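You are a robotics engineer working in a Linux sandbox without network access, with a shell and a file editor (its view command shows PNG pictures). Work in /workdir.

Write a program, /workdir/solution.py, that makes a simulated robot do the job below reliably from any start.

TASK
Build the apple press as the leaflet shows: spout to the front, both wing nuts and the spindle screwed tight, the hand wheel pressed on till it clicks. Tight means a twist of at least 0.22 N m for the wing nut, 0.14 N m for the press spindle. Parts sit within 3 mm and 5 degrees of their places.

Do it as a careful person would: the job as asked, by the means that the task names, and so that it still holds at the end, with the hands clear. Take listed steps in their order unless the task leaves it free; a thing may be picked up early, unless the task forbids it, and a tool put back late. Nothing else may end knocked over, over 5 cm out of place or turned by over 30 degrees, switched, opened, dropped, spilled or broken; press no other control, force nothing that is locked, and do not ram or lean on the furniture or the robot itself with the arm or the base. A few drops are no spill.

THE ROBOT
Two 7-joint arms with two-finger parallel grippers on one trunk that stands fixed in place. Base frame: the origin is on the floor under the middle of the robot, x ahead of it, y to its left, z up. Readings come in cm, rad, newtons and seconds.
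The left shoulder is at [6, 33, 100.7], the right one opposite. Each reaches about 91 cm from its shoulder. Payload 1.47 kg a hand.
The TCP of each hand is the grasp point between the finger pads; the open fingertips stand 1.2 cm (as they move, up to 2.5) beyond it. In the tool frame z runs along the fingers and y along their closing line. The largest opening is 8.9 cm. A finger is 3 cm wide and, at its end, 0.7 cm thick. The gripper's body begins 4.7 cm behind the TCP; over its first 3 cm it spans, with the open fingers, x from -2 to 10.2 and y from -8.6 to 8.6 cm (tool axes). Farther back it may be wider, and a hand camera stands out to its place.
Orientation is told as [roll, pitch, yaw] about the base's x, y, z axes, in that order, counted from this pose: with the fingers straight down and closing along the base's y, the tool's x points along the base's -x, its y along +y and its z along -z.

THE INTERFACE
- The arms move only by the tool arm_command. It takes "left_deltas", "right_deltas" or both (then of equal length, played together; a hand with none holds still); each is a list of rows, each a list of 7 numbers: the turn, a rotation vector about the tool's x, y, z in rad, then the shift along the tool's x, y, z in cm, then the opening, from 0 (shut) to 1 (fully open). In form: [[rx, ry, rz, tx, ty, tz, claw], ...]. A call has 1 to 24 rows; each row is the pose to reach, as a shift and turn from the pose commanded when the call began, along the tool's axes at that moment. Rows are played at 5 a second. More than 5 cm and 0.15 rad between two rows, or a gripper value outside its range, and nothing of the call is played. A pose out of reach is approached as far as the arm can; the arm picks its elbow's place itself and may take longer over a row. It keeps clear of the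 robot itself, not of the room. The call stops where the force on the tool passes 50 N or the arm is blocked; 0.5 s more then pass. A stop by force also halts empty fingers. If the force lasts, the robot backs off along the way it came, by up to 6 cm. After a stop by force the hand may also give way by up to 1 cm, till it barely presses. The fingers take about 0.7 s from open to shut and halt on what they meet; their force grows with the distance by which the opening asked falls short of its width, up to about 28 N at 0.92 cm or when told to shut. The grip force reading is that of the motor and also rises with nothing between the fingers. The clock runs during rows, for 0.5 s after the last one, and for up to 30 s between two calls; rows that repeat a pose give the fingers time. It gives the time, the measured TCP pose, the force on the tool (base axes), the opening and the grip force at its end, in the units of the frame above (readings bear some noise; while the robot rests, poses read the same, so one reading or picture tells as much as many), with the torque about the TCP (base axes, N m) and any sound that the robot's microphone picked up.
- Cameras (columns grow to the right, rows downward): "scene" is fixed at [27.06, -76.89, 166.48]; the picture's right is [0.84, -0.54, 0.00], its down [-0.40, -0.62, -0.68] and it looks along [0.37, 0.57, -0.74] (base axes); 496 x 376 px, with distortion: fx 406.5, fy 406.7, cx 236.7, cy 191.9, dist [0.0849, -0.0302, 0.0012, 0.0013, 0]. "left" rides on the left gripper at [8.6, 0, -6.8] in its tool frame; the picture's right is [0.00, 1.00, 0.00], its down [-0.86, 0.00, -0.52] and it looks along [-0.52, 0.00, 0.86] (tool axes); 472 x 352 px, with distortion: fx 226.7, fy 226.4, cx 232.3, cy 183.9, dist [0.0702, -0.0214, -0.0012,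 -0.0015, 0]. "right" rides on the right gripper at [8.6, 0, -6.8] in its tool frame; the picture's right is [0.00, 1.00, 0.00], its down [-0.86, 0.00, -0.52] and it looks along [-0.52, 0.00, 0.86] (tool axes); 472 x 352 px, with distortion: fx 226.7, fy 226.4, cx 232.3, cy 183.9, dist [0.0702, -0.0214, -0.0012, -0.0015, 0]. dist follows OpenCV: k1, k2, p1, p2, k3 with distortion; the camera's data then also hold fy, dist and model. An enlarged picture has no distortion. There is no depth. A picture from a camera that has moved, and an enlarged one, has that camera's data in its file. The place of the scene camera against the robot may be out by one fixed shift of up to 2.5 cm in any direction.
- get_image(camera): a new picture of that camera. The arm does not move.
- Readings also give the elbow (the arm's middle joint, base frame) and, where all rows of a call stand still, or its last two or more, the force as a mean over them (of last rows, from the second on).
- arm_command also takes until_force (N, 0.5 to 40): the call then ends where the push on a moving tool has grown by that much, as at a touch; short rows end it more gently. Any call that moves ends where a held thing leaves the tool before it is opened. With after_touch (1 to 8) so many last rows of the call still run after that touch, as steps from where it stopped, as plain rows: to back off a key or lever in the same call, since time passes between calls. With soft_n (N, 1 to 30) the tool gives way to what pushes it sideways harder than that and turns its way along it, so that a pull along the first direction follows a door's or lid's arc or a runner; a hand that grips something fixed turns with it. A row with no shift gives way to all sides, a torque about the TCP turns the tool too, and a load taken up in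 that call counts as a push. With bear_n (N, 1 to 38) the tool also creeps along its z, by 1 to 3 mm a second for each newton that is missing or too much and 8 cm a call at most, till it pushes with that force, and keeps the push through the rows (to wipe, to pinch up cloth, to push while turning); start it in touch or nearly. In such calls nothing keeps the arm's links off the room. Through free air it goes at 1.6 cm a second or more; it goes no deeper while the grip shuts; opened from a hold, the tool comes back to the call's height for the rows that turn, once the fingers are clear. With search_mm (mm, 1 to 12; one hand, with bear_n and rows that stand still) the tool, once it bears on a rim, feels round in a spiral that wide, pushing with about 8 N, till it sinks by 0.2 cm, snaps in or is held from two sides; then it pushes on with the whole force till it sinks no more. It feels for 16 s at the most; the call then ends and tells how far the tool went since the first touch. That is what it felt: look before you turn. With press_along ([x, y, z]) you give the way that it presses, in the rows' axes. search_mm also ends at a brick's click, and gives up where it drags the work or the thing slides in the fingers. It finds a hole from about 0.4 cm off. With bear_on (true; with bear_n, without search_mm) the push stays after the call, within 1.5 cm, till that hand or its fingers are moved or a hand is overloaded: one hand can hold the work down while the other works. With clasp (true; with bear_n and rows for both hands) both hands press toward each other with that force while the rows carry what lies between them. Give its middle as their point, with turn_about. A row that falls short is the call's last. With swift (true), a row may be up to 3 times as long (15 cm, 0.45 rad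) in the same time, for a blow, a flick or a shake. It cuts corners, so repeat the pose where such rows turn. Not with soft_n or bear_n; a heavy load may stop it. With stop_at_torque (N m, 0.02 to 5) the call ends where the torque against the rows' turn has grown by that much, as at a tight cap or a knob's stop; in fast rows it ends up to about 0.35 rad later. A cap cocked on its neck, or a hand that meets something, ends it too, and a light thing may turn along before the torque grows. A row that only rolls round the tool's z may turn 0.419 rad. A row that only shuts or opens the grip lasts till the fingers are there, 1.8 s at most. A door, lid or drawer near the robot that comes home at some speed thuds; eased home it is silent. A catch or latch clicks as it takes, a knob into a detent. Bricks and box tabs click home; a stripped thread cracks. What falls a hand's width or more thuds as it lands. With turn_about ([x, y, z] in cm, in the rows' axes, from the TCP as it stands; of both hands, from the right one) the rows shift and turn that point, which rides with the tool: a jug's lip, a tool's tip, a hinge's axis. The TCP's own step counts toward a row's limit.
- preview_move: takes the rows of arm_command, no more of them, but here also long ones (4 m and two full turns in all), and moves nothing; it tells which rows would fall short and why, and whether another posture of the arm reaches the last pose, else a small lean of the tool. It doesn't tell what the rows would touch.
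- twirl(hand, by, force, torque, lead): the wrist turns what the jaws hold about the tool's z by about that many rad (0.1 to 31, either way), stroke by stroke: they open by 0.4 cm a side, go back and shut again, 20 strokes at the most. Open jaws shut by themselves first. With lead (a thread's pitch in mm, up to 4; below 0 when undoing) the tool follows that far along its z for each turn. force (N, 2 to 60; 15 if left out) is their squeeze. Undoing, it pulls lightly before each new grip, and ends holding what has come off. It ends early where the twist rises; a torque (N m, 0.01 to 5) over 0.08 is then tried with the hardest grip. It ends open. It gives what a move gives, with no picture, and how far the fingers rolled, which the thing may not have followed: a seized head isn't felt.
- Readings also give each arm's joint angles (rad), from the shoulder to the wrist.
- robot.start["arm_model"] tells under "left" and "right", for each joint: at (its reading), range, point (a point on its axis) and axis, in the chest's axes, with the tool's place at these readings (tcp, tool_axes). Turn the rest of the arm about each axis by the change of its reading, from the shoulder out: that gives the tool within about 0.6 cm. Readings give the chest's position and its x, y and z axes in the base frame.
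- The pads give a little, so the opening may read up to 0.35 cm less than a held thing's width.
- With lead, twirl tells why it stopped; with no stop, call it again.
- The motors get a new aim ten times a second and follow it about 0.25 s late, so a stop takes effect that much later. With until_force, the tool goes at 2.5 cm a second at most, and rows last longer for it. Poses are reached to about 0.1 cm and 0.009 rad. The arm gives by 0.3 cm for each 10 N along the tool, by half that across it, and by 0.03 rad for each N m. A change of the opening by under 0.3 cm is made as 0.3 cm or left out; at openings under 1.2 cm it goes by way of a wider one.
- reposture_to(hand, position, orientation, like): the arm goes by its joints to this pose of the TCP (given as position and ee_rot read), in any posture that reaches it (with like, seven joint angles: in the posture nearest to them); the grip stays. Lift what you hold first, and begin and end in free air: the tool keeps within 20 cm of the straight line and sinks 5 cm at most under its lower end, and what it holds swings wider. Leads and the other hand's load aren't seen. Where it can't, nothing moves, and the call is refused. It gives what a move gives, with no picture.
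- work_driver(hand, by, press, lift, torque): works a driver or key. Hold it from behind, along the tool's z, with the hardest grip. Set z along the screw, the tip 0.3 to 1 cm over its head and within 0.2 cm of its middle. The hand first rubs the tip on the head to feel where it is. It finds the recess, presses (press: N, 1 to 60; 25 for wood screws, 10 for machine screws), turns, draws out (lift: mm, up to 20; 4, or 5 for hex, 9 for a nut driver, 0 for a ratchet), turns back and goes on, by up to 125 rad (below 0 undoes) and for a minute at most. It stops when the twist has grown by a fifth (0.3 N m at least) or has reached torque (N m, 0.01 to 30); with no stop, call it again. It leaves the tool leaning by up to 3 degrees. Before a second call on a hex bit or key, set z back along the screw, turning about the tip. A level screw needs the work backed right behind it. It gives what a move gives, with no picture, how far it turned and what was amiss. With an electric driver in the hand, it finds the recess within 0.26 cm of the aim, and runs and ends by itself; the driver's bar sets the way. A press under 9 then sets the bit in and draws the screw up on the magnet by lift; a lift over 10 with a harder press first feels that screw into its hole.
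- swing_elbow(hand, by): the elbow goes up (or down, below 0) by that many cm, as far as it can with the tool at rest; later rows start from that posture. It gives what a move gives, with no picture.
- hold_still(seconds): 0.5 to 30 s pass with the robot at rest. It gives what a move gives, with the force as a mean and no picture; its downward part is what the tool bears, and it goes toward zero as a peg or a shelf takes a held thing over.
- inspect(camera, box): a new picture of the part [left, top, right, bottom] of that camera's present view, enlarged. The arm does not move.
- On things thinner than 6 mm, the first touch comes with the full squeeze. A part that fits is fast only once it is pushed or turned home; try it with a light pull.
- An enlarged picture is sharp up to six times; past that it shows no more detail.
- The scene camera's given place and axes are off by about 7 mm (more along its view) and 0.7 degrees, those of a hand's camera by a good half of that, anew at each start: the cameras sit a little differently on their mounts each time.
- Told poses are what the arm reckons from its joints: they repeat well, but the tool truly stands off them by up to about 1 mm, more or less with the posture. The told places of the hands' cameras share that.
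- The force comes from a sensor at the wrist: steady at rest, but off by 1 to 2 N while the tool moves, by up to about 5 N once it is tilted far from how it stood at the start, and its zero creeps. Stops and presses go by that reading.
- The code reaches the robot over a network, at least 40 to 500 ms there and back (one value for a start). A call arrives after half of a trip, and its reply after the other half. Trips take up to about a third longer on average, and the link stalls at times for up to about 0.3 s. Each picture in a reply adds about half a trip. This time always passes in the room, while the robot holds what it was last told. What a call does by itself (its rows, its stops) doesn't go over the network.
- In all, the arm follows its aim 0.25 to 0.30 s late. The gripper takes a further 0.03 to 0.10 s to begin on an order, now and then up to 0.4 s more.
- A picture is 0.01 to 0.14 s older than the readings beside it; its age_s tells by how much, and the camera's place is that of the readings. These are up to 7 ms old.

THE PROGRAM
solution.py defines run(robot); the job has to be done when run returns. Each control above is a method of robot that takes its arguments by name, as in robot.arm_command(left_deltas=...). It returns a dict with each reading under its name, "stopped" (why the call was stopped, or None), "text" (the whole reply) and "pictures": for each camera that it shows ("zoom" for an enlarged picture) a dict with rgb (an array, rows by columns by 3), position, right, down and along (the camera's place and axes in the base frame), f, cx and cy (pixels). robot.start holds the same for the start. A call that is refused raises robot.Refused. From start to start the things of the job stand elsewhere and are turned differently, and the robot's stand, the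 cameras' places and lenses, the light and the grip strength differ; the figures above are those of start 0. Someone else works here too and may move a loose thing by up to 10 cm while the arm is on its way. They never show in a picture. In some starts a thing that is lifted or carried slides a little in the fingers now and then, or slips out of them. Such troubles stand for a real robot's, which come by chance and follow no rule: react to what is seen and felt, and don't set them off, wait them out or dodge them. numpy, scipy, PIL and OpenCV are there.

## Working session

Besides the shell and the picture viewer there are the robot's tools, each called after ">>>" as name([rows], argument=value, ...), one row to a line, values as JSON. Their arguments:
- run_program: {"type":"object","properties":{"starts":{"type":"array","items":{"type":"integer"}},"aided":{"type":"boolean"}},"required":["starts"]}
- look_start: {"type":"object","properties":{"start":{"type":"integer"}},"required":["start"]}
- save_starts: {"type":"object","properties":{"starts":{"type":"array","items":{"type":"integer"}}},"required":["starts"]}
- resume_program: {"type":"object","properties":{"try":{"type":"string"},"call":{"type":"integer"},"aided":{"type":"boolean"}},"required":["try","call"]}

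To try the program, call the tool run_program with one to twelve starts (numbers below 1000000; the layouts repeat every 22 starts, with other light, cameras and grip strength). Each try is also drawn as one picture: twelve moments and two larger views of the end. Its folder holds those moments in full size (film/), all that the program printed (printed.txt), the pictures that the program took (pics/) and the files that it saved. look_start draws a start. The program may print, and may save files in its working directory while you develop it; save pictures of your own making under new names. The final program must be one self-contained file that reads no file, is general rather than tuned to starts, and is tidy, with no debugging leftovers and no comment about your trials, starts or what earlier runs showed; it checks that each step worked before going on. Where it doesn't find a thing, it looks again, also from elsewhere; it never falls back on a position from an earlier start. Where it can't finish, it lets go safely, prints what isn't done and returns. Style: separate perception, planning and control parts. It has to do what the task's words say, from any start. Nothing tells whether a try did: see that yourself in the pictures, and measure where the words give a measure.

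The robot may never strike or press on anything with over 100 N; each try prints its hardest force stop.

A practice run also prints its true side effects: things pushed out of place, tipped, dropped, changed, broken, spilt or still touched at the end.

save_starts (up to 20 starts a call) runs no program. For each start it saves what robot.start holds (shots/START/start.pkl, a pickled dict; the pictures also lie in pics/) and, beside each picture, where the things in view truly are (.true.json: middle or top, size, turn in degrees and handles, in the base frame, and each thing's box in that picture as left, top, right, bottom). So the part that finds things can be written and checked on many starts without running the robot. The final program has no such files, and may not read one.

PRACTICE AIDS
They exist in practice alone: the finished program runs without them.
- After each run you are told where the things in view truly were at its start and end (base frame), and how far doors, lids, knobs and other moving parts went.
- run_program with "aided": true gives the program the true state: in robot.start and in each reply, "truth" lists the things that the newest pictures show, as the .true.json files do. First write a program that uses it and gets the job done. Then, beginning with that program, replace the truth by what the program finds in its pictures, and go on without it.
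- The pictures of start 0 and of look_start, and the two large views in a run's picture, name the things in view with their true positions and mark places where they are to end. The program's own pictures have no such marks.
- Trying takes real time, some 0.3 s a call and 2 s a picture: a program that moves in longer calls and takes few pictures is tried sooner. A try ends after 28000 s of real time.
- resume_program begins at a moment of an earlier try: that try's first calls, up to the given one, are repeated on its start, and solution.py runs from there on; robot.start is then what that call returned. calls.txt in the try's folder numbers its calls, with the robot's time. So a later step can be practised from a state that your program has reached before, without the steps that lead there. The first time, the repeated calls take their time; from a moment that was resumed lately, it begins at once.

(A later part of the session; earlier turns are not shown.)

```bash
cd /workdir && cat src/g_control.py src/h_lookout.py
```

```text
# ======================================================================================
# Control: moving the hands
# ======================================================================================

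FAST, STEADY, SLOW, CREEP = 3.0, 1.0, 0.35, 0.1
ROW_TURN, ROWS_PER_CALL = 0.11, 22
HARDEST_GRIP, SNUG, KNOCK = 28.0, 0.08, 12.0
DOWN = turn(y=PI)


def line(start, goal, step):
    """Poses on the straight way between two poses, at most `step` apart."""
    distance, angle = gap(start, goal)
    count = int(max(distance / step, angle / ROW_TURN)) + 1
    return [blend(start, goal, (k + 1) / count) for k in range(count)]


def outward(x, y, z, tilt):
    """A tool pose with the camera on the far side and the fingers tilted toward x."""
    return shift(x, y, z) @ turn(z=PI) @ turn(y=tilt) @ DOWN


def first_views(robot):
    """What the hands' cameras show at the start."""
    pictures, views = [robot.start["pictures"][name] for name in ("right", "left")], []
    for p in pictures:
        lens = np.array([[p["f"], 0, p["cx"]], [0, p["f"], p["cy"]], [0, 0, 1]])
        straight = {**p, "rgb": cv2.undistort(np.ascontiguousarray(p["rgb"]), lens, np.array(p["dist"], float))}
        views.append(View(straight, frame(p["position"], (p["right"], p["down"], p["along"])), (), white_balance([p])))
    return views


class Hand:
    """One arm with its gripper and camera.

    `aim` is the pose last commanded, `load` the thing that the hand holds, `grasp` that thing's pose in it,
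    `span` the opening with which it was taken, and `tare` the twist read just before the jaws shut.
    `front` is a frame on the floor under the shoulder that faces the table.
    """

    def __init__(self, robot, readings, sounds, name, arm, heading):
        self.robot, self.readings, self.sounds, self.name, self.arm = robot, readings, sounds, name, arm
        self.lens = {key: value for key, value in robot.start["pictures"][name].items() if key != "rgb"}
        self.mount, self.balance = CAMERA_MOUNT, 1.0
        self.aim, self.claw = self.pose, 1.0
        self.load, self.grasp, self.span, self.tare = None, EYE, 0.0, 0.0
        self.front = shift(*arm.shoulder[:2]) @ heading
        self.rest = self.front @ outward(34, 0.5 * arm.shoulder[1], 112, 25 * DEG)

    def read(self, key):
        return np.array(self.readings[self.name + "_" + key], float)

    @property
    def pose(self):
        return frame(self.read("position"), Rotation.from_euler("xyz", self.read("ee_rot")).as_matrix().T) @ DOWN

    @property
    def joints(self):
        return self.read("joint angles")

    @property
    def width(self):
        return float(self.read("grip_width"))

    @property
    def balls(self):
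        return hand_with(self.width, (self.load.kind.shape, self.grasp) if self.load else None)

    def call(self, control, **arguments):
        """Calls a control of the robot and keeps its readings. Gives why it was stopped, or None."""
        try:
            reply = getattr(self.robot, control)(**arguments)
        except self.robot.Refused as refusal:
            raise Trouble("%s was refused: %s" % (control, refusal))
        self.readings.update(reply)
        self.sounds.append(str(reply.get("heard", "")))
        if self.load:
            self.load.pose = self.pose @ self.grasp
            if "left the tool" in (reply["stopped"] or "") or self.width < 0.8 * self.span - 0.1:
                self.aim = self.pose
                raise Lost(self.load, "slipped")
        return reply["stopped"]

    def rows(self, steps, **guards):
        """Plays rows of (turn, shift), and rests at the last."""
        rows = [[*map(float, step), self.claw] for step in steps]
        return self.call("arm_command", **{self.name + "_deltas": rows + 2 * rows[-1:]}, **guards)

    def follow(self, poses, **guards):
        """Leads the tool through poses, one a row. Gives why it was stopped, or None."""
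        for first in range(0, len(poses), ROWS_PER_CALL):
            path = np.array([self.aim, *poses[first:first + ROWS_PER_CALL]])
            stopped = self.rows([(*rotvec(step), *step[:3, 3]) for step in inv(self.aim) @ path[1:]], **guards)
            if stopped:
                way = [pose for a, b in zip(path, path[1:]) for pose in [a, *line(a, b, 0.05)]]
                self.aim = min(way, key=lambda pose: np.linalg.norm((pose - self.pose)[:3, 3])) if guards else self.pose
                return stopped
            self.aim = path[-1]
        return None

    def pass_through(self, poses, **guards):
        """Follows poses in free air, checks that the last is reached, and corrects the reckoned aim by it."""
        stopped = self.follow(poses, **guards)
        miss = inv(self.aim) @ self.pose
        shifts, angles = (error - np.clip(error, -grain, grain)
                          for error, grain in ((miss[:3, 3], 0.08), (rotvec(miss), 0.006)))
        self.aim = self.aim @ shift(*shifts) @ turn(*angles)
        if stopped or gap(self.pose, poses[-1])[0] > 1.0:
            raise Trouble("the %s hand did not arrive: %s" % (self.name, stopped or "out of reach"))

    def go(self, goal, step=STEADY, **guards):
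        distance, angle = gap(self.aim, goal)
        if distance > 0.03 or angle > 0.003:
            self.pass_through(line(self.aim, goal, step), **guards)

    def feel(self, goal, step, force):
        """Moves toward a pose till something is touched, and tells whether it was."""
        return self.follow(line(self.aim, goal, step), until_force=force) is not None

    def seek(self, force, width):
        """Bears down, and feels round in a spiral (mm wide) till the load sinks in."""
        self.rows([np.zeros(6)], bear_n=force, search_mm=width, press_along=(-self.aim[2, :3]).tolist())
        self.aim = self.pose

    def twirl(self, angle, lead):
        """Turns a screw stroke by stroke, and tells whether it came to a stop. The jaws end open."""
        stopped = self.call("twirl", hand=self.name, by=angle, lead=lead, torque=SNUG, force=HARDEST_GRIP)
        self.aim, self.claw = self.pose, self.width / FULL_OPENING
        return stopped is not None

    def twist(self, torque):
        """Rolls the shut hand slowly clockwise, and tells whether what it holds took the torque."""
        backward = max(0.0, self.tare - self.read("ft_torque")[2])
        rows = [(0, 0, LAST_TURN * (k + 1) / ROWS_PER_CALL, 0, 0, 0) for k in range(ROWS_PER_CALL)]
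        stopped = self.rows(rows, stop_at_torque=float(torque + backward))
        self.aim = self.pose
        return "torque grew" in (stopped or "")

    def relax(self):
        """Stops pushing: the aim goes to where the tool is."""
        if gap(self.aim, self.pose)[0] > 0.15:
            self.follow(line(self.aim, self.pose, SLOW))

    def swing(self, first, last):
        """Leads the tool along the way that it takes when all joints turn at once between two postures."""
        tools = self.arm.chain(np.linspace(first, last, 21))[0]
        steps = np.array([gap(a, b) for a, b in zip(tools, tools[1:])])
        count = 2 + int(1.25 * 20 * (steps / (FAST, ROW_TURN)).max())
        shares = np.linspace(0, 1, count + 1)[1:, None]
        self.pass_through(self.arm.chain(first + (last - first) * (shares - 0.04 * np.sin(2 * PI * shares)))[0])

    def take_posture(self, pose, joints):
        angles = Rotation.from_matrix((pose @ DOWN)[:3, :3]).as_euler("xyz")
        self.call("reposture_to", hand=self.name, position=pose[:3, 3].tolist(), orientation=angles.tolist(),
                  like=joints.tolist())
        self.call("hold_still", seconds=0.6)
        self.aim = pose if gap(pose, self.pose)[0] < 0.2 else self.pose

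    def open_to(self, opening):
        claw = float(np.clip(opening / FULL_OPENING, 0, 1))
        if abs(claw - self.claw) > 0.01:
            self.claw = claw
            self.rows([np.zeros(6)])

    def shut(self):
        self.tare = self.read("ft_torque")[2]
        self.open_to(0)

    def picture(self, box):
        return self.robot.inspect(camera=self.name, box=[int(side) for side in box])["pictures"]["zoom"]

    def view_of(self, picture, tool, opening, distance=48.0):
        return View(picture, tool @ self.mount, [(finger_screen(round(opening, 1)), tool)], self.balance, distance)

    def pixels(self, points):
        """Where points lie in the camera's whole, distorted picture."""
        p = apply(inv(self.pose @ self.mount), points)
        flat = np.clip(p[:, :2] / np.maximum(p[:, 2:], 1.0), -1.2, 1.2)
        squares, (k1, k2) = (flat ** 2).sum(1, keepdims=True), self.lens["dist"][:2]
        return flat * (1 + k1 * squares + k2 * squares ** 2) * self.lens["f"] + (self.lens["cx"], self.lens["cy"])

    def look(self, points, margin=1.0):
        """An enlarged view that takes in the points, as far as the camera sees them."""
        pixels, size = self.pixels(points), np.array(self.robot.start["pictures"][self.name]["rgb"].shape[1::-1])
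        distance = max(5.0, apply(inv(self.pose @ self.mount), np.mean(points, axis=0))[2])
        border = margin * self.lens["f"] / distance
        low, high = np.clip(pixels.min(0) - border, 0, size), np.clip(pixels.max(0) + border, 0, size)
        half = size * np.clip(((high - low) / size).max(), 1 / 6, 1) / 2
        centre = np.clip((low + high) / 2, half, size - half)
        return self.view_of(self.picture([*centre - half, *centre + half]), self.pose, self.width, distance)


class Mover:
    """Moves the hands about the scene, one at a time, while the other rests at its side."""

    def __init__(self, robot):
        self.readings, self.sounds = dict(robot.start), []
        chest = frame(robot.start["chest position"], robot.start["chest axes"])
        arms = {name: Arm(robot.start["arm_model"][name], chest) for name in ("right", "left")}
        self.scene = Scene(table_heading(first_views(robot), USUAL_LEVEL))
        self.hands = {name: Hand(robot, self.readings, self.sounds, name, arm, self.scene.heading)
                      for name, arm in arms.items()}
        self.planner = Planner(arms, self.scene)

    def heard_snap(self):
        return any("snap" in sound or "click" in sound for sound in self.sounds)

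    def unfold(self):
        """Brings both arms to rest, in the kind of posture that the planner reckons with."""
        for hand in self.hands.values():
            hand.take_posture(hand.rest, hand.arm.solve(hand.rest)[0][0])

    def rest(self, hand):
        if gap(hand.pose, hand.rest)[0] > 3:
            self._travel(hand, hand.rest, hand.arm.solve(hand.rest)[0][0])

    def travel(self, hand, goal, joints=None, opening=None):
        """Goes through free air to a pose, and on the way sets the fingers of an empty hand."""
        for other in self.hands.values():
            if other is not hand:
                self.rest(other)
        self._travel(hand, goal, hand.arm.solve(goal, joints)[0][0], opening)

    def _travel(self, hand, goal, joints, opening=None):
        arriving = hand.balls if opening is None else hand_with(opening)
        out, postures, into = self.planner.route(hand.name, (hand.aim, hand.joints, hand.balls),
                                                 (goal, joints, arriving), [hand.load])
        hand.go(out, STEADY if hand.load else 2 * STEADY)
        if opening is not None:
            hand.claw = min(1.0, opening / FULL_OPENING)
        for first, last in zip(postures, postures[1:]):
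            hand.swing(first, last)
        if np.abs(hand.joints - postures[-1]).max() > 0.5:
            hand.take_posture(into, postures[-1])
        hand.go(goal, STEADY, until_force=KNOCK)


# ======================================================================================
# Control: looking about
# ======================================================================================

FINGER_SHOTS = ((0.2, (130, 190, 340, 346)), (0.55, (100, 150, 370, 352)), (1.0, (45, 72, 425, 352)))
FINGER_STATIONS = {"right": -25, "left": -1}
STATIONS = (("left", 47), ("left", 21), ("right", -6), ("right", -33), ("right", -60))
OVERVIEW, TILES = (70, 0, 400, 246), ((138, 95, 326, 235), (138, 0, 326, 140))


def corners_of(thing):
    return apply(thing.pose, np.vstack([solid.corners for solid in thing.kind.shape.solids]))


def ball(point, radius):
    return point + radius * np.vstack([np.eye(3), -np.eye(3)])


class Lookout:
    """Takes pictures with the hands' cameras and keeps the scene up to date."""

    def __init__(self, mover):
        self.mover, self.scene, self.planner, self.hands = mover, mover.scene, mover.planner, mover.hands
        self.last_seen = {}

    def survey(self, shifted_by=(0, 0)):
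        """Pictures of the whole table from as near to the stations as the arms get, as (hand, picture, tool pose, box)."""
        shots = []
        for name, y in STATIONS:
            hand, leeway = self.hands[name], lattice(4.0, 8, 4, 4) + 4 * UP
            poses = self.scene.heading @ shifted(shift(*shifted_by) @ outward(53, y, 112, 31 * DEG), leeway)
            joints, good = hand.arm.solve(poses)
            best = np.argmin(np.where(good, np.linalg.norm(leeway, axis=1) + 2 * hand.arm.strain(joints), np.inf))
            self.mover.travel(hand, poses[best], joints[best], FULL_OPENING)
            shots += [(hand, hand.picture(box), hand.pose, box) for box in (OVERVIEW,) + TILES]
        return shots

    @staticmethod
    def views_for(kind, shots):
        """Large parts are looked for in the overviews, small ones in the enlarged tiles."""
        small = kind.shape.extent < 4.5 and kind.name != "stave"
        return [hand.view_of(picture, tool, FULL_OPENING) for hand, picture, tool, box in shots if (box in TILES) == small]

    def shoot_fingers(self, hand):
        self.mover.travel(hand, hand.front @ outward(64, FINGER_STATIONS[hand.name], 104, 50 * DEG))
        shots = []
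        for claw, box in FINGER_SHOTS:
            hand.open_to(claw * FULL_OPENING)
            hand.call("hold_still", seconds=0.6)
            shots.append((hand.picture(box), hand.width))
        return finger_views(shots)

    def sides_of(self, hand, thing, count):
        """Viewpoints on a thing that differ as much as possible."""
        options = [o for o in self.planner.viewpoints(hand.name, thing.middle, 36, hand.balls) if o[0] < 2.6]
        chosen = options[:1]
        while len(chosen) < min(count, len(options)):
            chosen.append(max(options, key=lambda o: min(gap(o[2], c[2])[1] + 0.02 * gap(o[2], c[2])[0] for c in chosen)))
        return sorted(chosen, key=lambda option: option[3][6]), len(options)

    def calibrate(self, hand, fingers, targets):
        """Finds how the camera sits on the hand, from its fingers and from a part seen from several sides."""
        (sides, _), thing = max(((self.sides_of(hand, thing, 5), thing) for thing in targets), key=lambda e: e[0][1])
        shape, sights = thing.kind.shape, []
        for _, _, pose, joints in sides:
            self.mover.travel(hand, pose, joints)
            view = hand.look(corners_of(thing), 3.0)
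            found = track([view], shape, thing.pose, ON_LEVEL, 1.5, ())
            if found.support > 0.45:
                sights.append((view, hand.pose, shape))
                thing.pose = found.pose
        for _ in range(2):
            hand.mount, thing.pose = adjust_mount(hand.mount, fingers, sights, thing.pose)
        return thing.pose[2, 3]

    def get_bearings(self):
        """Calibrates the cameras and finds the table and all that stands on it."""
        scene = self.scene
        fingers = {hand: self.shoot_fingers(hand) for hand in self.hands.values()}
        shots = self.survey()
        for hand, views in fingers.items():
            hand.mount = adjust_mount(rough_mount(views), views)[0]
            hand.balance = white_balance([picture for owner, picture, _, box in shots if owner is hand and box == OVERVIEW])
        outline = table_outline(self.views_for(KINDS["base"], shots), scene.heading @ shift(67, -10, scene.level), (42, 100))
        scene.table = Solid("table", 0, 200, outline=outline)
        self.read_survey(shots, ("base", "pan", "disc"))
        targets = scene.of("pan") + scene.of("disc")
        if targets:
            scene.level = float(np.mean([self.calibrate(hand, views, targets) for hand, views in fingers.items()]))
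        scene.things.clear()
        self.read_survey(shots, [name for name, kind in KINDS.items() if kind.colour != "steel"])
        for kind in KINDS.values():
            self.comb(shots, kind)
        for holder in scene.of("holder"):
            self.last_seen["spindle"] = holder.middle
        for kind in KINDS.values():
            with contextlib.suppress(Trouble):
                self.find(kind)

    def read_survey(self, shots, names):
        """Adds the parts that a survey shows plainly."""
        scene = self.scene
        for kind in (KINDS[name] for name in names):
            scene.things += find_parts(self.views_for(kind, shots), kind, scene.table, scene.level, scene.things, kind.count)
        scene.mind_leaflet()

    def comb(self, shots, kind):
        """Looks closely at the likeliest places that a survey shows for the missing parts of a kind."""
        scene, decoys = self.scene, []
        while (missing := scene.lacks(kind)) and len(decoys) < 3:
            suspects = find_parts(self.views_for(kind, shots), kind, scene.table, scene.level, scene.things + decoys,
                                  missing, FAINT_MERIT)
            decoys += [suspect for suspect in suspects if not self.study(suspect)]
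            if not suspects:
                return

    def visit(self, point, distance, tried):
        """Brings a camera over a point, and gives its hand. It shuns the lines of sight in `tried`, and adds to them."""
        def sight_line(tool):
            return (tool @ CAMERA_MOUNT)[:3, 2]

        options = [(cost + 0.01 * gap(h.pose, pose)[0] + 0.3 * gap(h.pose, pose)[1]
                    + sum(4 * ramp(np.linalg.norm(old - sight_line(pose)), 0.7, 0) for old in tried), h, pose, joints)
                   for h in self.hands.values() for reach in (distance, distance + 8)
                   for cost, _, pose, joints in self.planner.viewpoints(h.name, point, reach, hand_with(FULL_OPENING))]
        if not options:
            raise Trouble("no viewpoint")
        _, hand, pose, joints = min(options, key=lambda option: option[0])
        tried.append(sight_line(pose))
        self.mover.travel(hand, pose, joints, FULL_OPENING)
        return hand

    def study(self, suspect):
        """Adds to the scene the part that a close look, from one side or two, shows where one is suspected."""
        scene, kind, point, tried = self.scene, suspect.kind, suspect.middle, []
        with contextlib.suppress(Trouble):
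            for _ in range(2):
                view = self.visit(point, 28, tried).look(ball(point, kind.shape.extent + 2))
                if found := find_parts([view], kind, patch(point, 1.5), scene.level, scene.things, 1, sure_merit(kind)):
                    scene.things += found
                    return True
        return False

    def look_near(self, kind, point, tried, radius=12):
        """Looks from three new sides for a part near a point; it may also lie on other things, or lean on them."""
        scene, others = self.scene, bodies(self.scene.things)
        views = [self.visit(point, 36, tried).look(ball(point, radius + kind.shape.extent)) for _ in range(3)]
        suspects = find_parts(views, kind, patch(point, radius), scene.level, scene.things, 1, FAINT_MERIT)
        rivals = [merit(views, kind, Fit(s.pose, *support(views, kind.shape, s.pose, others)), others) for s in suspects]
        value, pose = Tumble(views, kind, point, radius, scene.table, scene.level, others).best() if kind.sites else (0, EYE)
        plainly_askew = value > max(rivals + [sure_merit(kind)]) + 0.08
        if (plainly_askew or not any(self.study(suspect) for suspect in suspects)) and value > sure_merit(kind) + 0.08:
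            scene.things.append(Thing(kind, pose))

    def find(self, kind):
        """Finds the missing parts of a kind: first near where one was last seen, then all over the table."""
        scene, tried = self.scene, []
        for shifted_by in ((4, 8), (-3, -8), (0, 0)):
            if scene.lacks(kind) and kind.name in self.last_seen:
                with contextlib.suppress(Trouble):
                    self.look_near(kind, np.array([*self.last_seen[kind.name][:2], scene.level]), tried)
            if scene.lacks(kind):
                self.comb(self.survey(shifted_by), kind)
        scene.mind_leaflet()
        if scene.lacks(kind):
            raise Trouble("a %s is missing" % kind.name)

    def refit(self, hand, thing, spreads, reach):
        """Fits a thing anew in a fresh picture from where the hand is."""
        view = hand.look(corners_of(thing))
        return view, track([view], thing.kind.shape, thing.pose, spreads, reach, bodies(self.scene.things, [thing]))

    def sight(self, hand, thing, spreads=ON_LEVEL, reach=0.6):
        """Brings a thing's pose up to date, and tells whether it is still there."""
        scene, others = self.scene, bodies(self.scene.things, [thing])
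        view, found = self.refit(hand, thing, spreads, reach)
        by_outline = 1.2 * found.support if scene.guests(thing) else found.support - 0.22
        value, pose = max(merit([view], thing.kind, found, others), by_outline), found.pose
        if value < 0.68 and thing.host is None and len(thing.kind.stances) > 1:
            for rival, other_pose in search([view], thing.kind, patch(thing.middle, 1.0), scene.level, others):
                if rival > value + 0.06:
                    value, pose = rival, other_pose
        there = value >= sure_merit(thing.kind)
        if there:
            scene.move(thing, pose)
        return there

    def confirm(self, thing, spreads=ON_LEVEL):
        """Tells whether a thing is where it is thought to be, by a look from one good viewpoint or two."""
        tried, distance = [], 24 + thing.kind.shape.extent
        return any(self.sight(self.visit(thing.middle, distance, tried), thing, spreads, 1.0) for _ in range(2))

    def compare(self, base, things):
        """Measures where parts stand on the base, in a picture whose camera is placed by the base itself."""
        scene, shape = self.scene, base.kind.shape
        view, found = self.refit(self.visit(base.pose[:3, 3] + 4 * UP, 36, []), base, ON_LEVEL, 0.8)
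        found = fit([view], shape, found.pose, NEAR_UPRIGHT, 0.2, bodies(scene.things, [base]))
        if found.support < 0.4:
            raise Lost(base)
        view.place(base.pose @ inv(found.pose) @ view.pose)
        for thing in things:
            found = track([view], thing.kind.shape, thing.pose, ON_LEVEL, 0.5, bodies(scene.things, [thing]))
            if found.support > 0.45 and found.count > 60:
                scene.move(thing, found.pose)

    def relocate(self, thing):
        """Looks for a thing that has gone, and takes what stood in it along to where it is now."""
        scene, company = self.scene, [thing] + self.scene.guests(thing)
        known = scene.things[:] = [other for other in scene.things if other not in company]
        self.last_seen[thing.kind.name] = thing.middle
        try:
            self.find(thing.kind)
        except Trouble:
            scene.things += company if thing.placed or not thing.kind.sites else []
            raise
        if len(company) > 1 or thing.kind.name == "base":
            found = next(other for other in scene.of(thing.kind.name) if other not in known)
            scene.things[:] = known + company
            scene.move(thing, nearest_twin(thing.kind, found.pose, thing.pose))

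    def recover(self, thing):
        """Finds out what has become of a thing that was not where it was expected."""
        root = thing
        while root.host:
            root = root.host
        for suspect in dict.fromkeys([root, thing]):
            loose = suspect.kind.sites and not suspect.placed and suspect.host in [None] + self.scene.of("rack")
            if loose or not self.confirm(suspect):
                self.relocate(suspect)

    def check_host(self, hand, host, spreads):
        """Measures, past the load, where the thing stands that is to receive it."""
        _, found = self.refit(hand, host, spreads, 0.6)
        if found.support < 0.35:
            raise Lost(host)
        self.scene.move(host, found.pose)

    def check_grasp(self, hand):
        """Measures how the load lies in the hand."""
        load = hand.load
        view = hand.look(corners_of(load))
        found = fit_held(view, load.kind.shape, load.pose, hand.pose, bodies(self.scene.things, [load]))
        if found.support < 0.3:
            raise Lost(load, "has shifted in the hand")
        hand.grasp, load.pose = inv(hand.pose) @ found.pose, found.pose
        return found
```

```bash
cd /workdir && cat src/i_handling.py src/j_assembly.py
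```

```text
# ======================================================================================
# Control: taking parts up, putting them down, screwing and pressing
# ======================================================================================

TOUCH, BUMP, DRAG = 5.0, 8.0, 38.0
SEATED, MOST_GIVE = 0.4, 4.4


@dataclass(frozen=True)
class Thread:
    """The pitch (mm) of a screw, the torque (N m) with which it is tightened, and the number of the site for that."""
    pitch: float
    torque: float
    site: int


def between_pads(hand, thing, hold):
    """A thing's pose in the hand, once the jaws have pushed it to their middle."""
    grasp = inv(hand.pose) @ thing.pose
    return shift(y=-apply(grasp, hold.grip.site.at[:3, 3])[1]) @ grasp


class Handler:
    """Takes parts from berth to berth and fastens them, checking each stage by sight and touch."""

    def __init__(self, mover, lookout):
        self.mover, self.lookout = mover, lookout
        self.scene, self.planner, self.hands = mover.scene, mover.planner, mover.hands

    def reach_for(self, thing, hold, spreads):
        """Brings an open hand round a thing, by a fresh look at it, and gives that hand."""
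        hand, thing.pose = self.hands[hold.hand], hold.part
        with self.planner.on_trial(hold):
            self.mover.travel(hand, hold.standoff, hold.joints, hold.opening)
            if not self.lookout.sight(hand, thing, spreads):
                raise Lost(thing)
        thing.pose = nearest_twin(thing.kind, thing.pose, hold.part)
        tool = thing.pose @ hold.grip.tool
        if gap(tool, hold.tool)[0] > 0.8 or gap(tool, hold.tool)[1] > 6 * DEG:
            raise Trouble("the %s stands otherwise than was planned for" % thing.kind.name)
        tool = shift(z=-hold.grip.site.sink) @ tool
        hand.go(shift(*hold.away) @ tool)
        if hand.feel(tool, SLOW, BUMP) and hand.feel(tool, SLOW, BUMP):
            self.back_off(hand, thing, hold)
        return hand

    def back_off(self, hand, thing, hold):
        hand.open_to(hold.opening)
        hand.go(shift(*hold.away) @ thing.pose @ hold.grip.tool)
        self.planner.ban(hold)
        raise Lost(thing, "could not be gripped")

    def grip(self, thing, hold, spreads=ON_LEVEL):
        hand = self.reach_for(thing, hold, spreads)
        hand.shut()
        width = hold.grip.site.width
        if abs(hand.width - width + 0.1) > min(0.4, 0.6 * width):
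            self.back_off(hand, thing, hold)
        return hand

    def take(self, thing, move):
        hand = self.grip(thing, move.take)
        self.mover.sounds.clear()
        hand.load, hand.grasp, hand.span, thing.host = thing, between_pads(hand, thing, move.take), hand.width, None
        hand.go(shift(z=move.source.entry + HOVER) @ hand.aim, 2 * SLOW)
        self.lookout.check_grasp(hand)
        return hand

    def aim(self, hand, berth, pose, spreads):
        """Where the load has to go, by a fresh look at it and at what is to receive it."""
        self.lookout.check_grasp(hand)
        if berth.host is None:
            return pose
        before = berth.host.pose
        self.lookout.check_host(hand, berth.host, spreads)
        return berth.host.pose @ inv(before) @ pose

    def lower(self, hand, pose, entry):
        """Lowers the load to a pose till it bears, and gives by how much it stands proud."""
        tool = pose @ inv(hand.grasp)
        hand.go(shift(z=entry + 0.4) @ tool, SLOW)
        heights = np.arange(entry + 0.4, -1.2, -CREEP)
        heights = heights[(heights > entry - 0.6) | (heights < 0.6) | (np.arange(len(heights)) % 3 == 0)]
        proud = np.inf
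        for _ in range(4):
            hand.follow(shifted(tool, heights[heights < hand.aim[2, 3] - tool[2, 3], None] * UP), until_force=TOUCH)
            before, proud = proud, hand.load.pose[2, 3] - pose[2, 3]
            if proud < 0.12 or before - proud < 0.08:
                break
        return proud

    def insert(self, hand, berth, pose):
        """Lowers the load into a berth, feeling for the way in if need be. Gives the pose reached, or None."""
        for spreads in (NEAR_LEVEL, ON_LEVEL):
            pose = self.aim(hand, berth, pose, spreads)
            touch = self.lower(hand, pose, berth.entry)
            if touch < (SEATED if berth.host else HOVER):
                return pose
            if berth.host:
                hand.seek(BUMP, 3)
                proud = hand.load.pose[2, 3] - pose[2, 3]
                if proud < SEATED + np.clip(touch - berth.entry, 0, SEATED):
                    hand.feel(shift(z=proud) @ pose @ inv(hand.grasp), CREEP, 3.0)
                    return pose
            hand.go(shift(z=pose[2, 3] + berth.entry + HOVER - hand.load.pose[2, 3]) @ hand.aim, SLOW)
        return None

    def let_go(self, hand, hold):
        hand.relax()
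        hand.load = None
        hand.open_to(hold.opening)
        hand.go(shift(*hold.away) @ hand.aim, 2 * SLOW)

    def put(self, hand, hold, berth):
        """Leaves the load in a berth."""
        thing = hand.load
        self.mover.travel(hand, shift(z=berth.entry + HOVER) @ hold.part @ inv(hand.grasp), hold.joints)
        pose = self.insert(hand, berth, hold.part)
        if pose is None:
            self.planner.ban(hold)
            raise Lost(berth.host or thing, "did not take the " + thing.kind.name if berth.host else "found no footing")
        self.let_go(hand, hold)
        thing.pose, thing.host = pose @ inv(hold.part) @ berth.rest, berth.host
        if not (self.lookout.sight(hand, thing, AS_LEFT) or self.lookout.confirm(thing, AS_LEFT)):
            raise Lost(thing)

    def carry(self, thing, plan):
        """Makes the move that `plan` gives."""
        move = self.planner.routable(thing, plan)
        self.put(self.take(thing, move), move.leave, move.target)
        return move

    def bring(self, thing, goal):
        """Brings a part to its goal, changing the grip on the way where that is needed."""
        for _ in range(4):
            if self.carry(thing, lambda: self.planner.next_move(thing, goal)).target is goal:
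                return
        raise Trouble("the %s did not get to its place" % thing.kind.name)

    def nudge(self, thing, hold, change):
        """Slides a part a little on its seat, if it can be gripped."""
        pose = thing.pose
        with contextlib.suppress(Trouble):
            hand = self.grip(thing, hold)
            try:
                hand.go(change @ thing.pose @ inv(between_pads(hand, thing, hold)), CREEP)
                pose = change @ pose
            finally:
                self.let_go(hand, hold)
        thing.pose = nearest_twin(thing.kind, thing.pose, pose)
        self.scene.move(thing, pose)

    def set_down(self, hand):
        """Lays whatever the jaws still hold on a free part of the table, and opens them."""
        thing = hand.load
        hand.span = 0.0
        hand.call("hold_still", seconds=1.0)
        if hand.width > 0.15:
            self.mover.travel(hand, *self.planner.free_ground(hand.name, hand.pose, hand.balls, [thing]))
            hand.feel(shift(z=-4 * HOVER) @ hand.aim, SLOW / 2, TOUCH)
            hand.relax()
        hand.load = None
        hand.open_to(hand.width + 2.4)

    def pull(self, base, hold, offset):
        """Drags the base by one of its posts; the aim runs ahead, as the arm gives under the load."""
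        hand = self.grip(base, hold)
        start, way = hand.aim, unit(offset)
        for _ in range(4):
            missing = min(way @ (offset - (hand.pose - start)[:3, 3]), MOST_GIVE - gap(hand.aim, hand.pose)[0])
            if missing < 0.3 or hand.feel(shift(*missing * way) @ hand.aim, SLOW, DRAG):
                break
        moved = (hand.pose - start)[:3, 3] * (1, 1, 0)
        post = np.argmin(np.linalg.norm(posts_of(base.pose) - start[:3, 3], axis=1))
        base.pose = dragged(base.pose, post, moved)[-1]
        self.let_go(hand, hold)
        if not self.lookout.sight(hand, base, reach=1.5):
            raise Lost(base)

    def run_down(self, thing, seat, thread):
        """Turns a part that stands on its thread till it meets its seat."""
        hold = self.planner.turning_hold(thing, seat)
        hand = self.reach_for(thing, hold, ON_AXIS)
        for _ in range(8):
            stopped = hand.twirl(4 * PI, thread.pitch)
            hand.open_to(hold.opening)
            gripped = hand.pose @ inv(hold.grip.tool)
            thing.pose = shift(*thing.pose[:2, 3], gripped[2, 3]) @ turn(z=yaw_of(gripped))
            if not self.lookout.sight(hand, thing, ON_AXIS) or stopped:
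                break
            hand.go(nearest_twin(thing.kind, thing.pose, gripped) @ hold.grip.tool, SLOW)
        hand.go(shift(*hold.away) @ hand.aim, 2 * SLOW)
        if abs(thing.pose[2, 3] - seat[2, 3]) > SEATED:
            raise Trouble("the %s has not gone down to its seat" % thing.kind.name)
        thing.pose = shift(z=seat[2, 3] - thing.pose[2, 3]) @ thing.pose

    def tighten(self, thing, seat, thread):
        """Tightens a seated screw in a grip that can't slide round it."""
        hold = self.planner.turning_hold(thing, seat, thread.site)
        hand = self.grip(thing, hold, ON_AXIS)
        tight = hand.twist(thread.torque)
        self.let_go(hand, hold)
        if not (self.lookout.sight(hand, thing, ON_AXIS) and tight):
            raise Trouble("the %s is not tight" % thing.kind.name)
        thing.pose = shift(z=seat[2, 3] - thing.pose[2, 3]) @ thing.pose

    def press(self, thing, seat):
        """Pushes a part home with the shut fingers, harder and harder till it is heard to snap on."""
        hold = self.planner.turning_hold(thing, seat)
        hand, top = self.hands[hold.hand], corners_of(thing)[:, 2].max()
        tool = shift(z=top + fingertip(0) - hold.tool[2, 3]) @ hold.tool
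        self.mover.travel(hand, shift(z=HOVER) @ tool, hold.joints, 0)
        hand.open_to(0)
        hand.feel(shift(z=-HOVER) @ tool, SLOW / 2, TOUCH)
        for force in (20.0, 30.0, 40.0, None):
            if not self.mover.heard_snap():
                hand.relax()
                hand.follow(line(hand.aim, shift(z=-MOST_GIVE) @ hand.aim, 0.21), **({"until_force": force} if force else {}))
        hand.relax()
        hand.go(shift(z=3.0) @ tool, 2 * SLOW)
        if not self.mover.heard_snap():
            raise Trouble("the %s did not snap on" % thing.kind.name)
        thing.pose = shift(z=seat[2, 3] - thing.pose[2, 3]) @ thing.pose


# ======================================================================================
# Control: the steps of the leaflet
# ======================================================================================

ATTEMPTS = 10
NUT_THREAD, SPINDLE_THREAD = Thread(1.25, 0.33, -1), Thread(1.75, 0.21, 0)
CONCENTRIC = ("pan", "disc", "hoop", "plate")
CLOSELY, WELL_ENOUGH = 0.14, 0.21


@dataclass(eq=False)
class Step:
    """A part goes to `place` in the frame of its host, over the length `entry`.

    A part that is fastened first rests higher by `travel`; it is then screwed down or, with no thread, pressed down.
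    With `centring`, the step ends with a check that the round parts stand that near to the middle of the base.
    """
    title: str
    part: str
    host: str = None
    place: np.ndarray = None
    entry: float = 0.0
    travel: float = 0.0
    thread: Thread = None
    centring: float = None


def leaflet():
    sides = {"first": -POST_X, "second": POST_X}
    yield Step("base within reach", "base")
    yield Step("juice pan", "pan", "base", shift(z=BASE_TOP), 1.3, centring=CLOSELY)
    yield Step("basket disc", "disc", "pan", shift(z=PAN_FLOOR), 1.2, centring=CLOSELY)
    for number, k in enumerate((2, 6, 1, 3, 5, 7, 0, 4), 1):
        yield Step("stave %d" % number, "stave", "disc", slot(k), DISC_FACE - SLOT_FLOOR,
                   centring=CLOSELY if number == 8 else None)
    yield Step("basket hoop", "hoop", "disc", shift(z=SLOT_FLOOR + STAVE_LENGTH - HOOP_RECESS), HOOP_RECESS, centring=CLOSELY)
    yield Step("pressing plate", "plate", "base", shift(z=BASE_TOP + PAN_FLOOR + DISC_TOP), 5.2, centring=CLOSELY)
    for side, x in sides.items():
        yield Step(side + " spacer", "spacer", "base", shift(x, 0, POST_TOP), ROD_TOP - POST_TOP)
    yield Step("cross beam", "beam", "base", shift(z=BEAM_LEVEL), ROD_TOP - BEAM_LEVEL)
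    for side, x in sides.items():
        seat = BEAM_LEVEL + BEAM_TOP
        yield Step(side + " wing nut", "nut", "base", shift(x, 0, seat), NUT_SLIDE, ROD_TOP - NUT_SLIDE - seat, NUT_THREAD)
    yield Step("spindle", "spindle", "beam", shift(z=BUSH_TOP - THREAD_LENGTH), SPINDLE_SLIDE,
               THREAD_LENGTH - SPINDLE_SLIDE, SPINDLE_THREAD, centring=WELL_ENOUGH)
    yield Step("hand wheel", "wheel", "spindle", shift(z=COLLAR_TOP), PIN_TOP - COLLAR_TOP - SNAP_DEPTH, SNAP_DEPTH)


def true_place(thing, scene):
    """The pose in which a round part stands in the middle of the base, and square to it if that shows.

    Once the staves are in, the disc can only be moved with the pan, so the two share what they are apart.
    """
    base = scene.one("base")
    place = shift(*base.pose[:2, 3], thing.pose[2, 3]) @ turn(z=yaw_of(base.pose if thing.kind.spins else thing.pose))
    if thing.kind.name == "pan" and scene.of("stave", True):
        disc = scene.one("disc")
        return blend(place, true_place(disc, scene) @ inv(disc.pose) @ thing.pose, 0.6)
    return place


def is_true(thing, place, tolerance):
    """Whether a round part, and the staves if it carries them, stand near enough to their places."""
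    distance, angle = gap(thing.pose, place)
    lever = SLOT_RADIUS if thing.kind.name in ("pan", "disc") else 0.0
    return distance < tolerance and angle < 3.5 * DEG and distance + lever * angle < tolerance + 0.06


class Assembly:
    """Works through the leaflet, and tries a step again when something has gone wrong."""

    def __init__(self, robot):
        self.mover = Mover(robot)
        self.lookout = Lookout(self.mover)
        self.handler = Handler(self.mover, self.lookout)
        self.scene, self.planner = self.mover.scene, self.mover.planner
        self.steps, self.fitted, self.finished = list(leaflet()), {}, {}

    def undone(self):
        return [step for step in self.steps if self.finished.get(step) not in self.scene.things]

    def place_base(self):
        scene, planner, base = self.scene, self.planner, self.scene.one("base")
        walk = Walk(planner)
        way = walk.plan()
        keep_out = [(base.kind.shape, pose) for pose in way[::3] + way[-1:]]
        for thing in [t for t in scene.things if t is not base and t.kind.sites and walk.room(way, [t]).min() < 1.0]:
            self.handler.carry(thing, lambda: planner.move_aside(thing, keep_out))
        for _ in range(20):
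            pull = walk.shortfall(base.pose) > 0 and walk.next_pull(base.pose, scene.things, (7, 5, 3, 1.5))
            if not pull:
                break
            self.handler.pull(base, walk.hold(*pull), pull[1])
        return base

    def is_in_the_way(self, thing):
        """Whether a part has fallen into the middle of the press, and can be taken out."""
        near = np.linalg.norm((thing.middle - self.scene.one("base").pose[:3, 3])[:2]) < POST_X
        return near and self.planner.holds(thing, self.planner.berth_of(thing)).best() is not None

    def fit_part(self, step):
        """Brings a part to where it rests before it is fastened, and checks that it sits there."""
        scene, host, place = self.scene, self.scene.one(step.host), shift(z=step.travel) @ step.place
        goal = Berth(host.pose @ place, step.entry, host)
        loose = scene.of(step.part, False)
        thing = self.planner.easiest([t for t in loose if t.host is host or self.is_in_the_way(t)] or loose, goal)
        self.handler.bring(thing, goal)
        distance, angle = gap(thing.pose, host.pose @ place)
        if step.part not in CONCENTRIC and (distance > 0.25 or angle > 3.5 * DEG):
            raise Trouble("the %s sits askew" % step.part)
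        return thing

    def true_up(self, tolerance):
        """Centres on the base the round parts, which have some play in their seats; the lowest comes first."""
        base, hidden = self.scene.one("base"), "plate" if self.scene.of("beam", True) else None
        things = [thing for name in CONCENTRIC if name != hidden for thing in self.scene.of(name, True)]
        for allowed in np.linspace(tolerance, WELL_ENOUGH, 6):
            self.lookout.compare(base, things)
            for thing in things:
                place = true_place(thing, self.scene)
                hold = not is_true(thing, place, allowed) and self.planner.holds(thing, Berth(thing.pose)).best()
                if hold:
                    self.handler.nudge(thing, hold, place @ inv(thing.pose))
                    break
            else:
                return

    def work_on(self, step):
        scene = self.scene
        if self.fitted.get(step) not in scene.things:
            if not scene.of(step.part, False):
                self.lookout.find(KINDS[step.part])
            self.fitted[step] = self.fit_part(step) if step.host else self.place_base()
            self.fitted[step].placed = True
        thing = self.fitted[step]
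        if step.thread:
            self.handler.run_down(thing, thing.host.pose @ step.place, step.thread)
            self.handler.tighten(thing, thing.host.pose @ step.place, step.thread)
        elif step.travel:
            self.handler.press(thing, thing.host.pose @ step.place)
        if step.centring:
            self.true_up(step.centring)
        self.finished[step] = thing

    def free_hands(self):
        """Sets down what is still held, and gives those things."""
        loads = [(hand, hand.load) for hand in self.mover.hands.values() if hand.load]
        for hand, _ in loads:
            self.handler.set_down(hand)
        return [load for _, load in loads]

    def attempt(self, step, lost):
        """One attempt at a step; `lost` lists the things that have to be looked for first."""
        try:
            for thing in self.free_hands():
                lost[:] = [other for other in lost if other is not thing] + [thing]
            while lost:
                self.lookout.recover(lost.pop())
            self.work_on(step)
            self.planner.banned.clear()
        except Trouble as trouble:
            print("%s: %s" % (step.title, trouble))
            lost += [trouble.thing] if isinstance(trouble, Lost) else []

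    def build(self):
        self.mover.unfold()
        self.lookout.get_bearings()
        self.go_on()

    def go_on(self):
        attempts, lost = collections.Counter(), []
        while (steps := self.undone()) and attempts[steps[0]] < ATTEMPTS:
            attempts[steps[0]] += 1
            self.attempt(steps[0], lost)

    def withdraw(self):
        """Lets go of everything and takes the hands out of the way."""
        with contextlib.suppress(Trouble):
            self.free_hands()
        for hand in self.mover.hands.values():
            with contextlib.suppress(Trouble):
                self.mover.rest(hand)


def run(robot):
    assembly = Assembly(robot)
    try:
        assembly.build()
    except Trouble as trouble:
        print(trouble)
    finally:
        assembly.withdraw()
    undone = assembly.undone()
    print("Not done: " + ", ".join(step.title for step in undone) if undone else "The press is built.")
```

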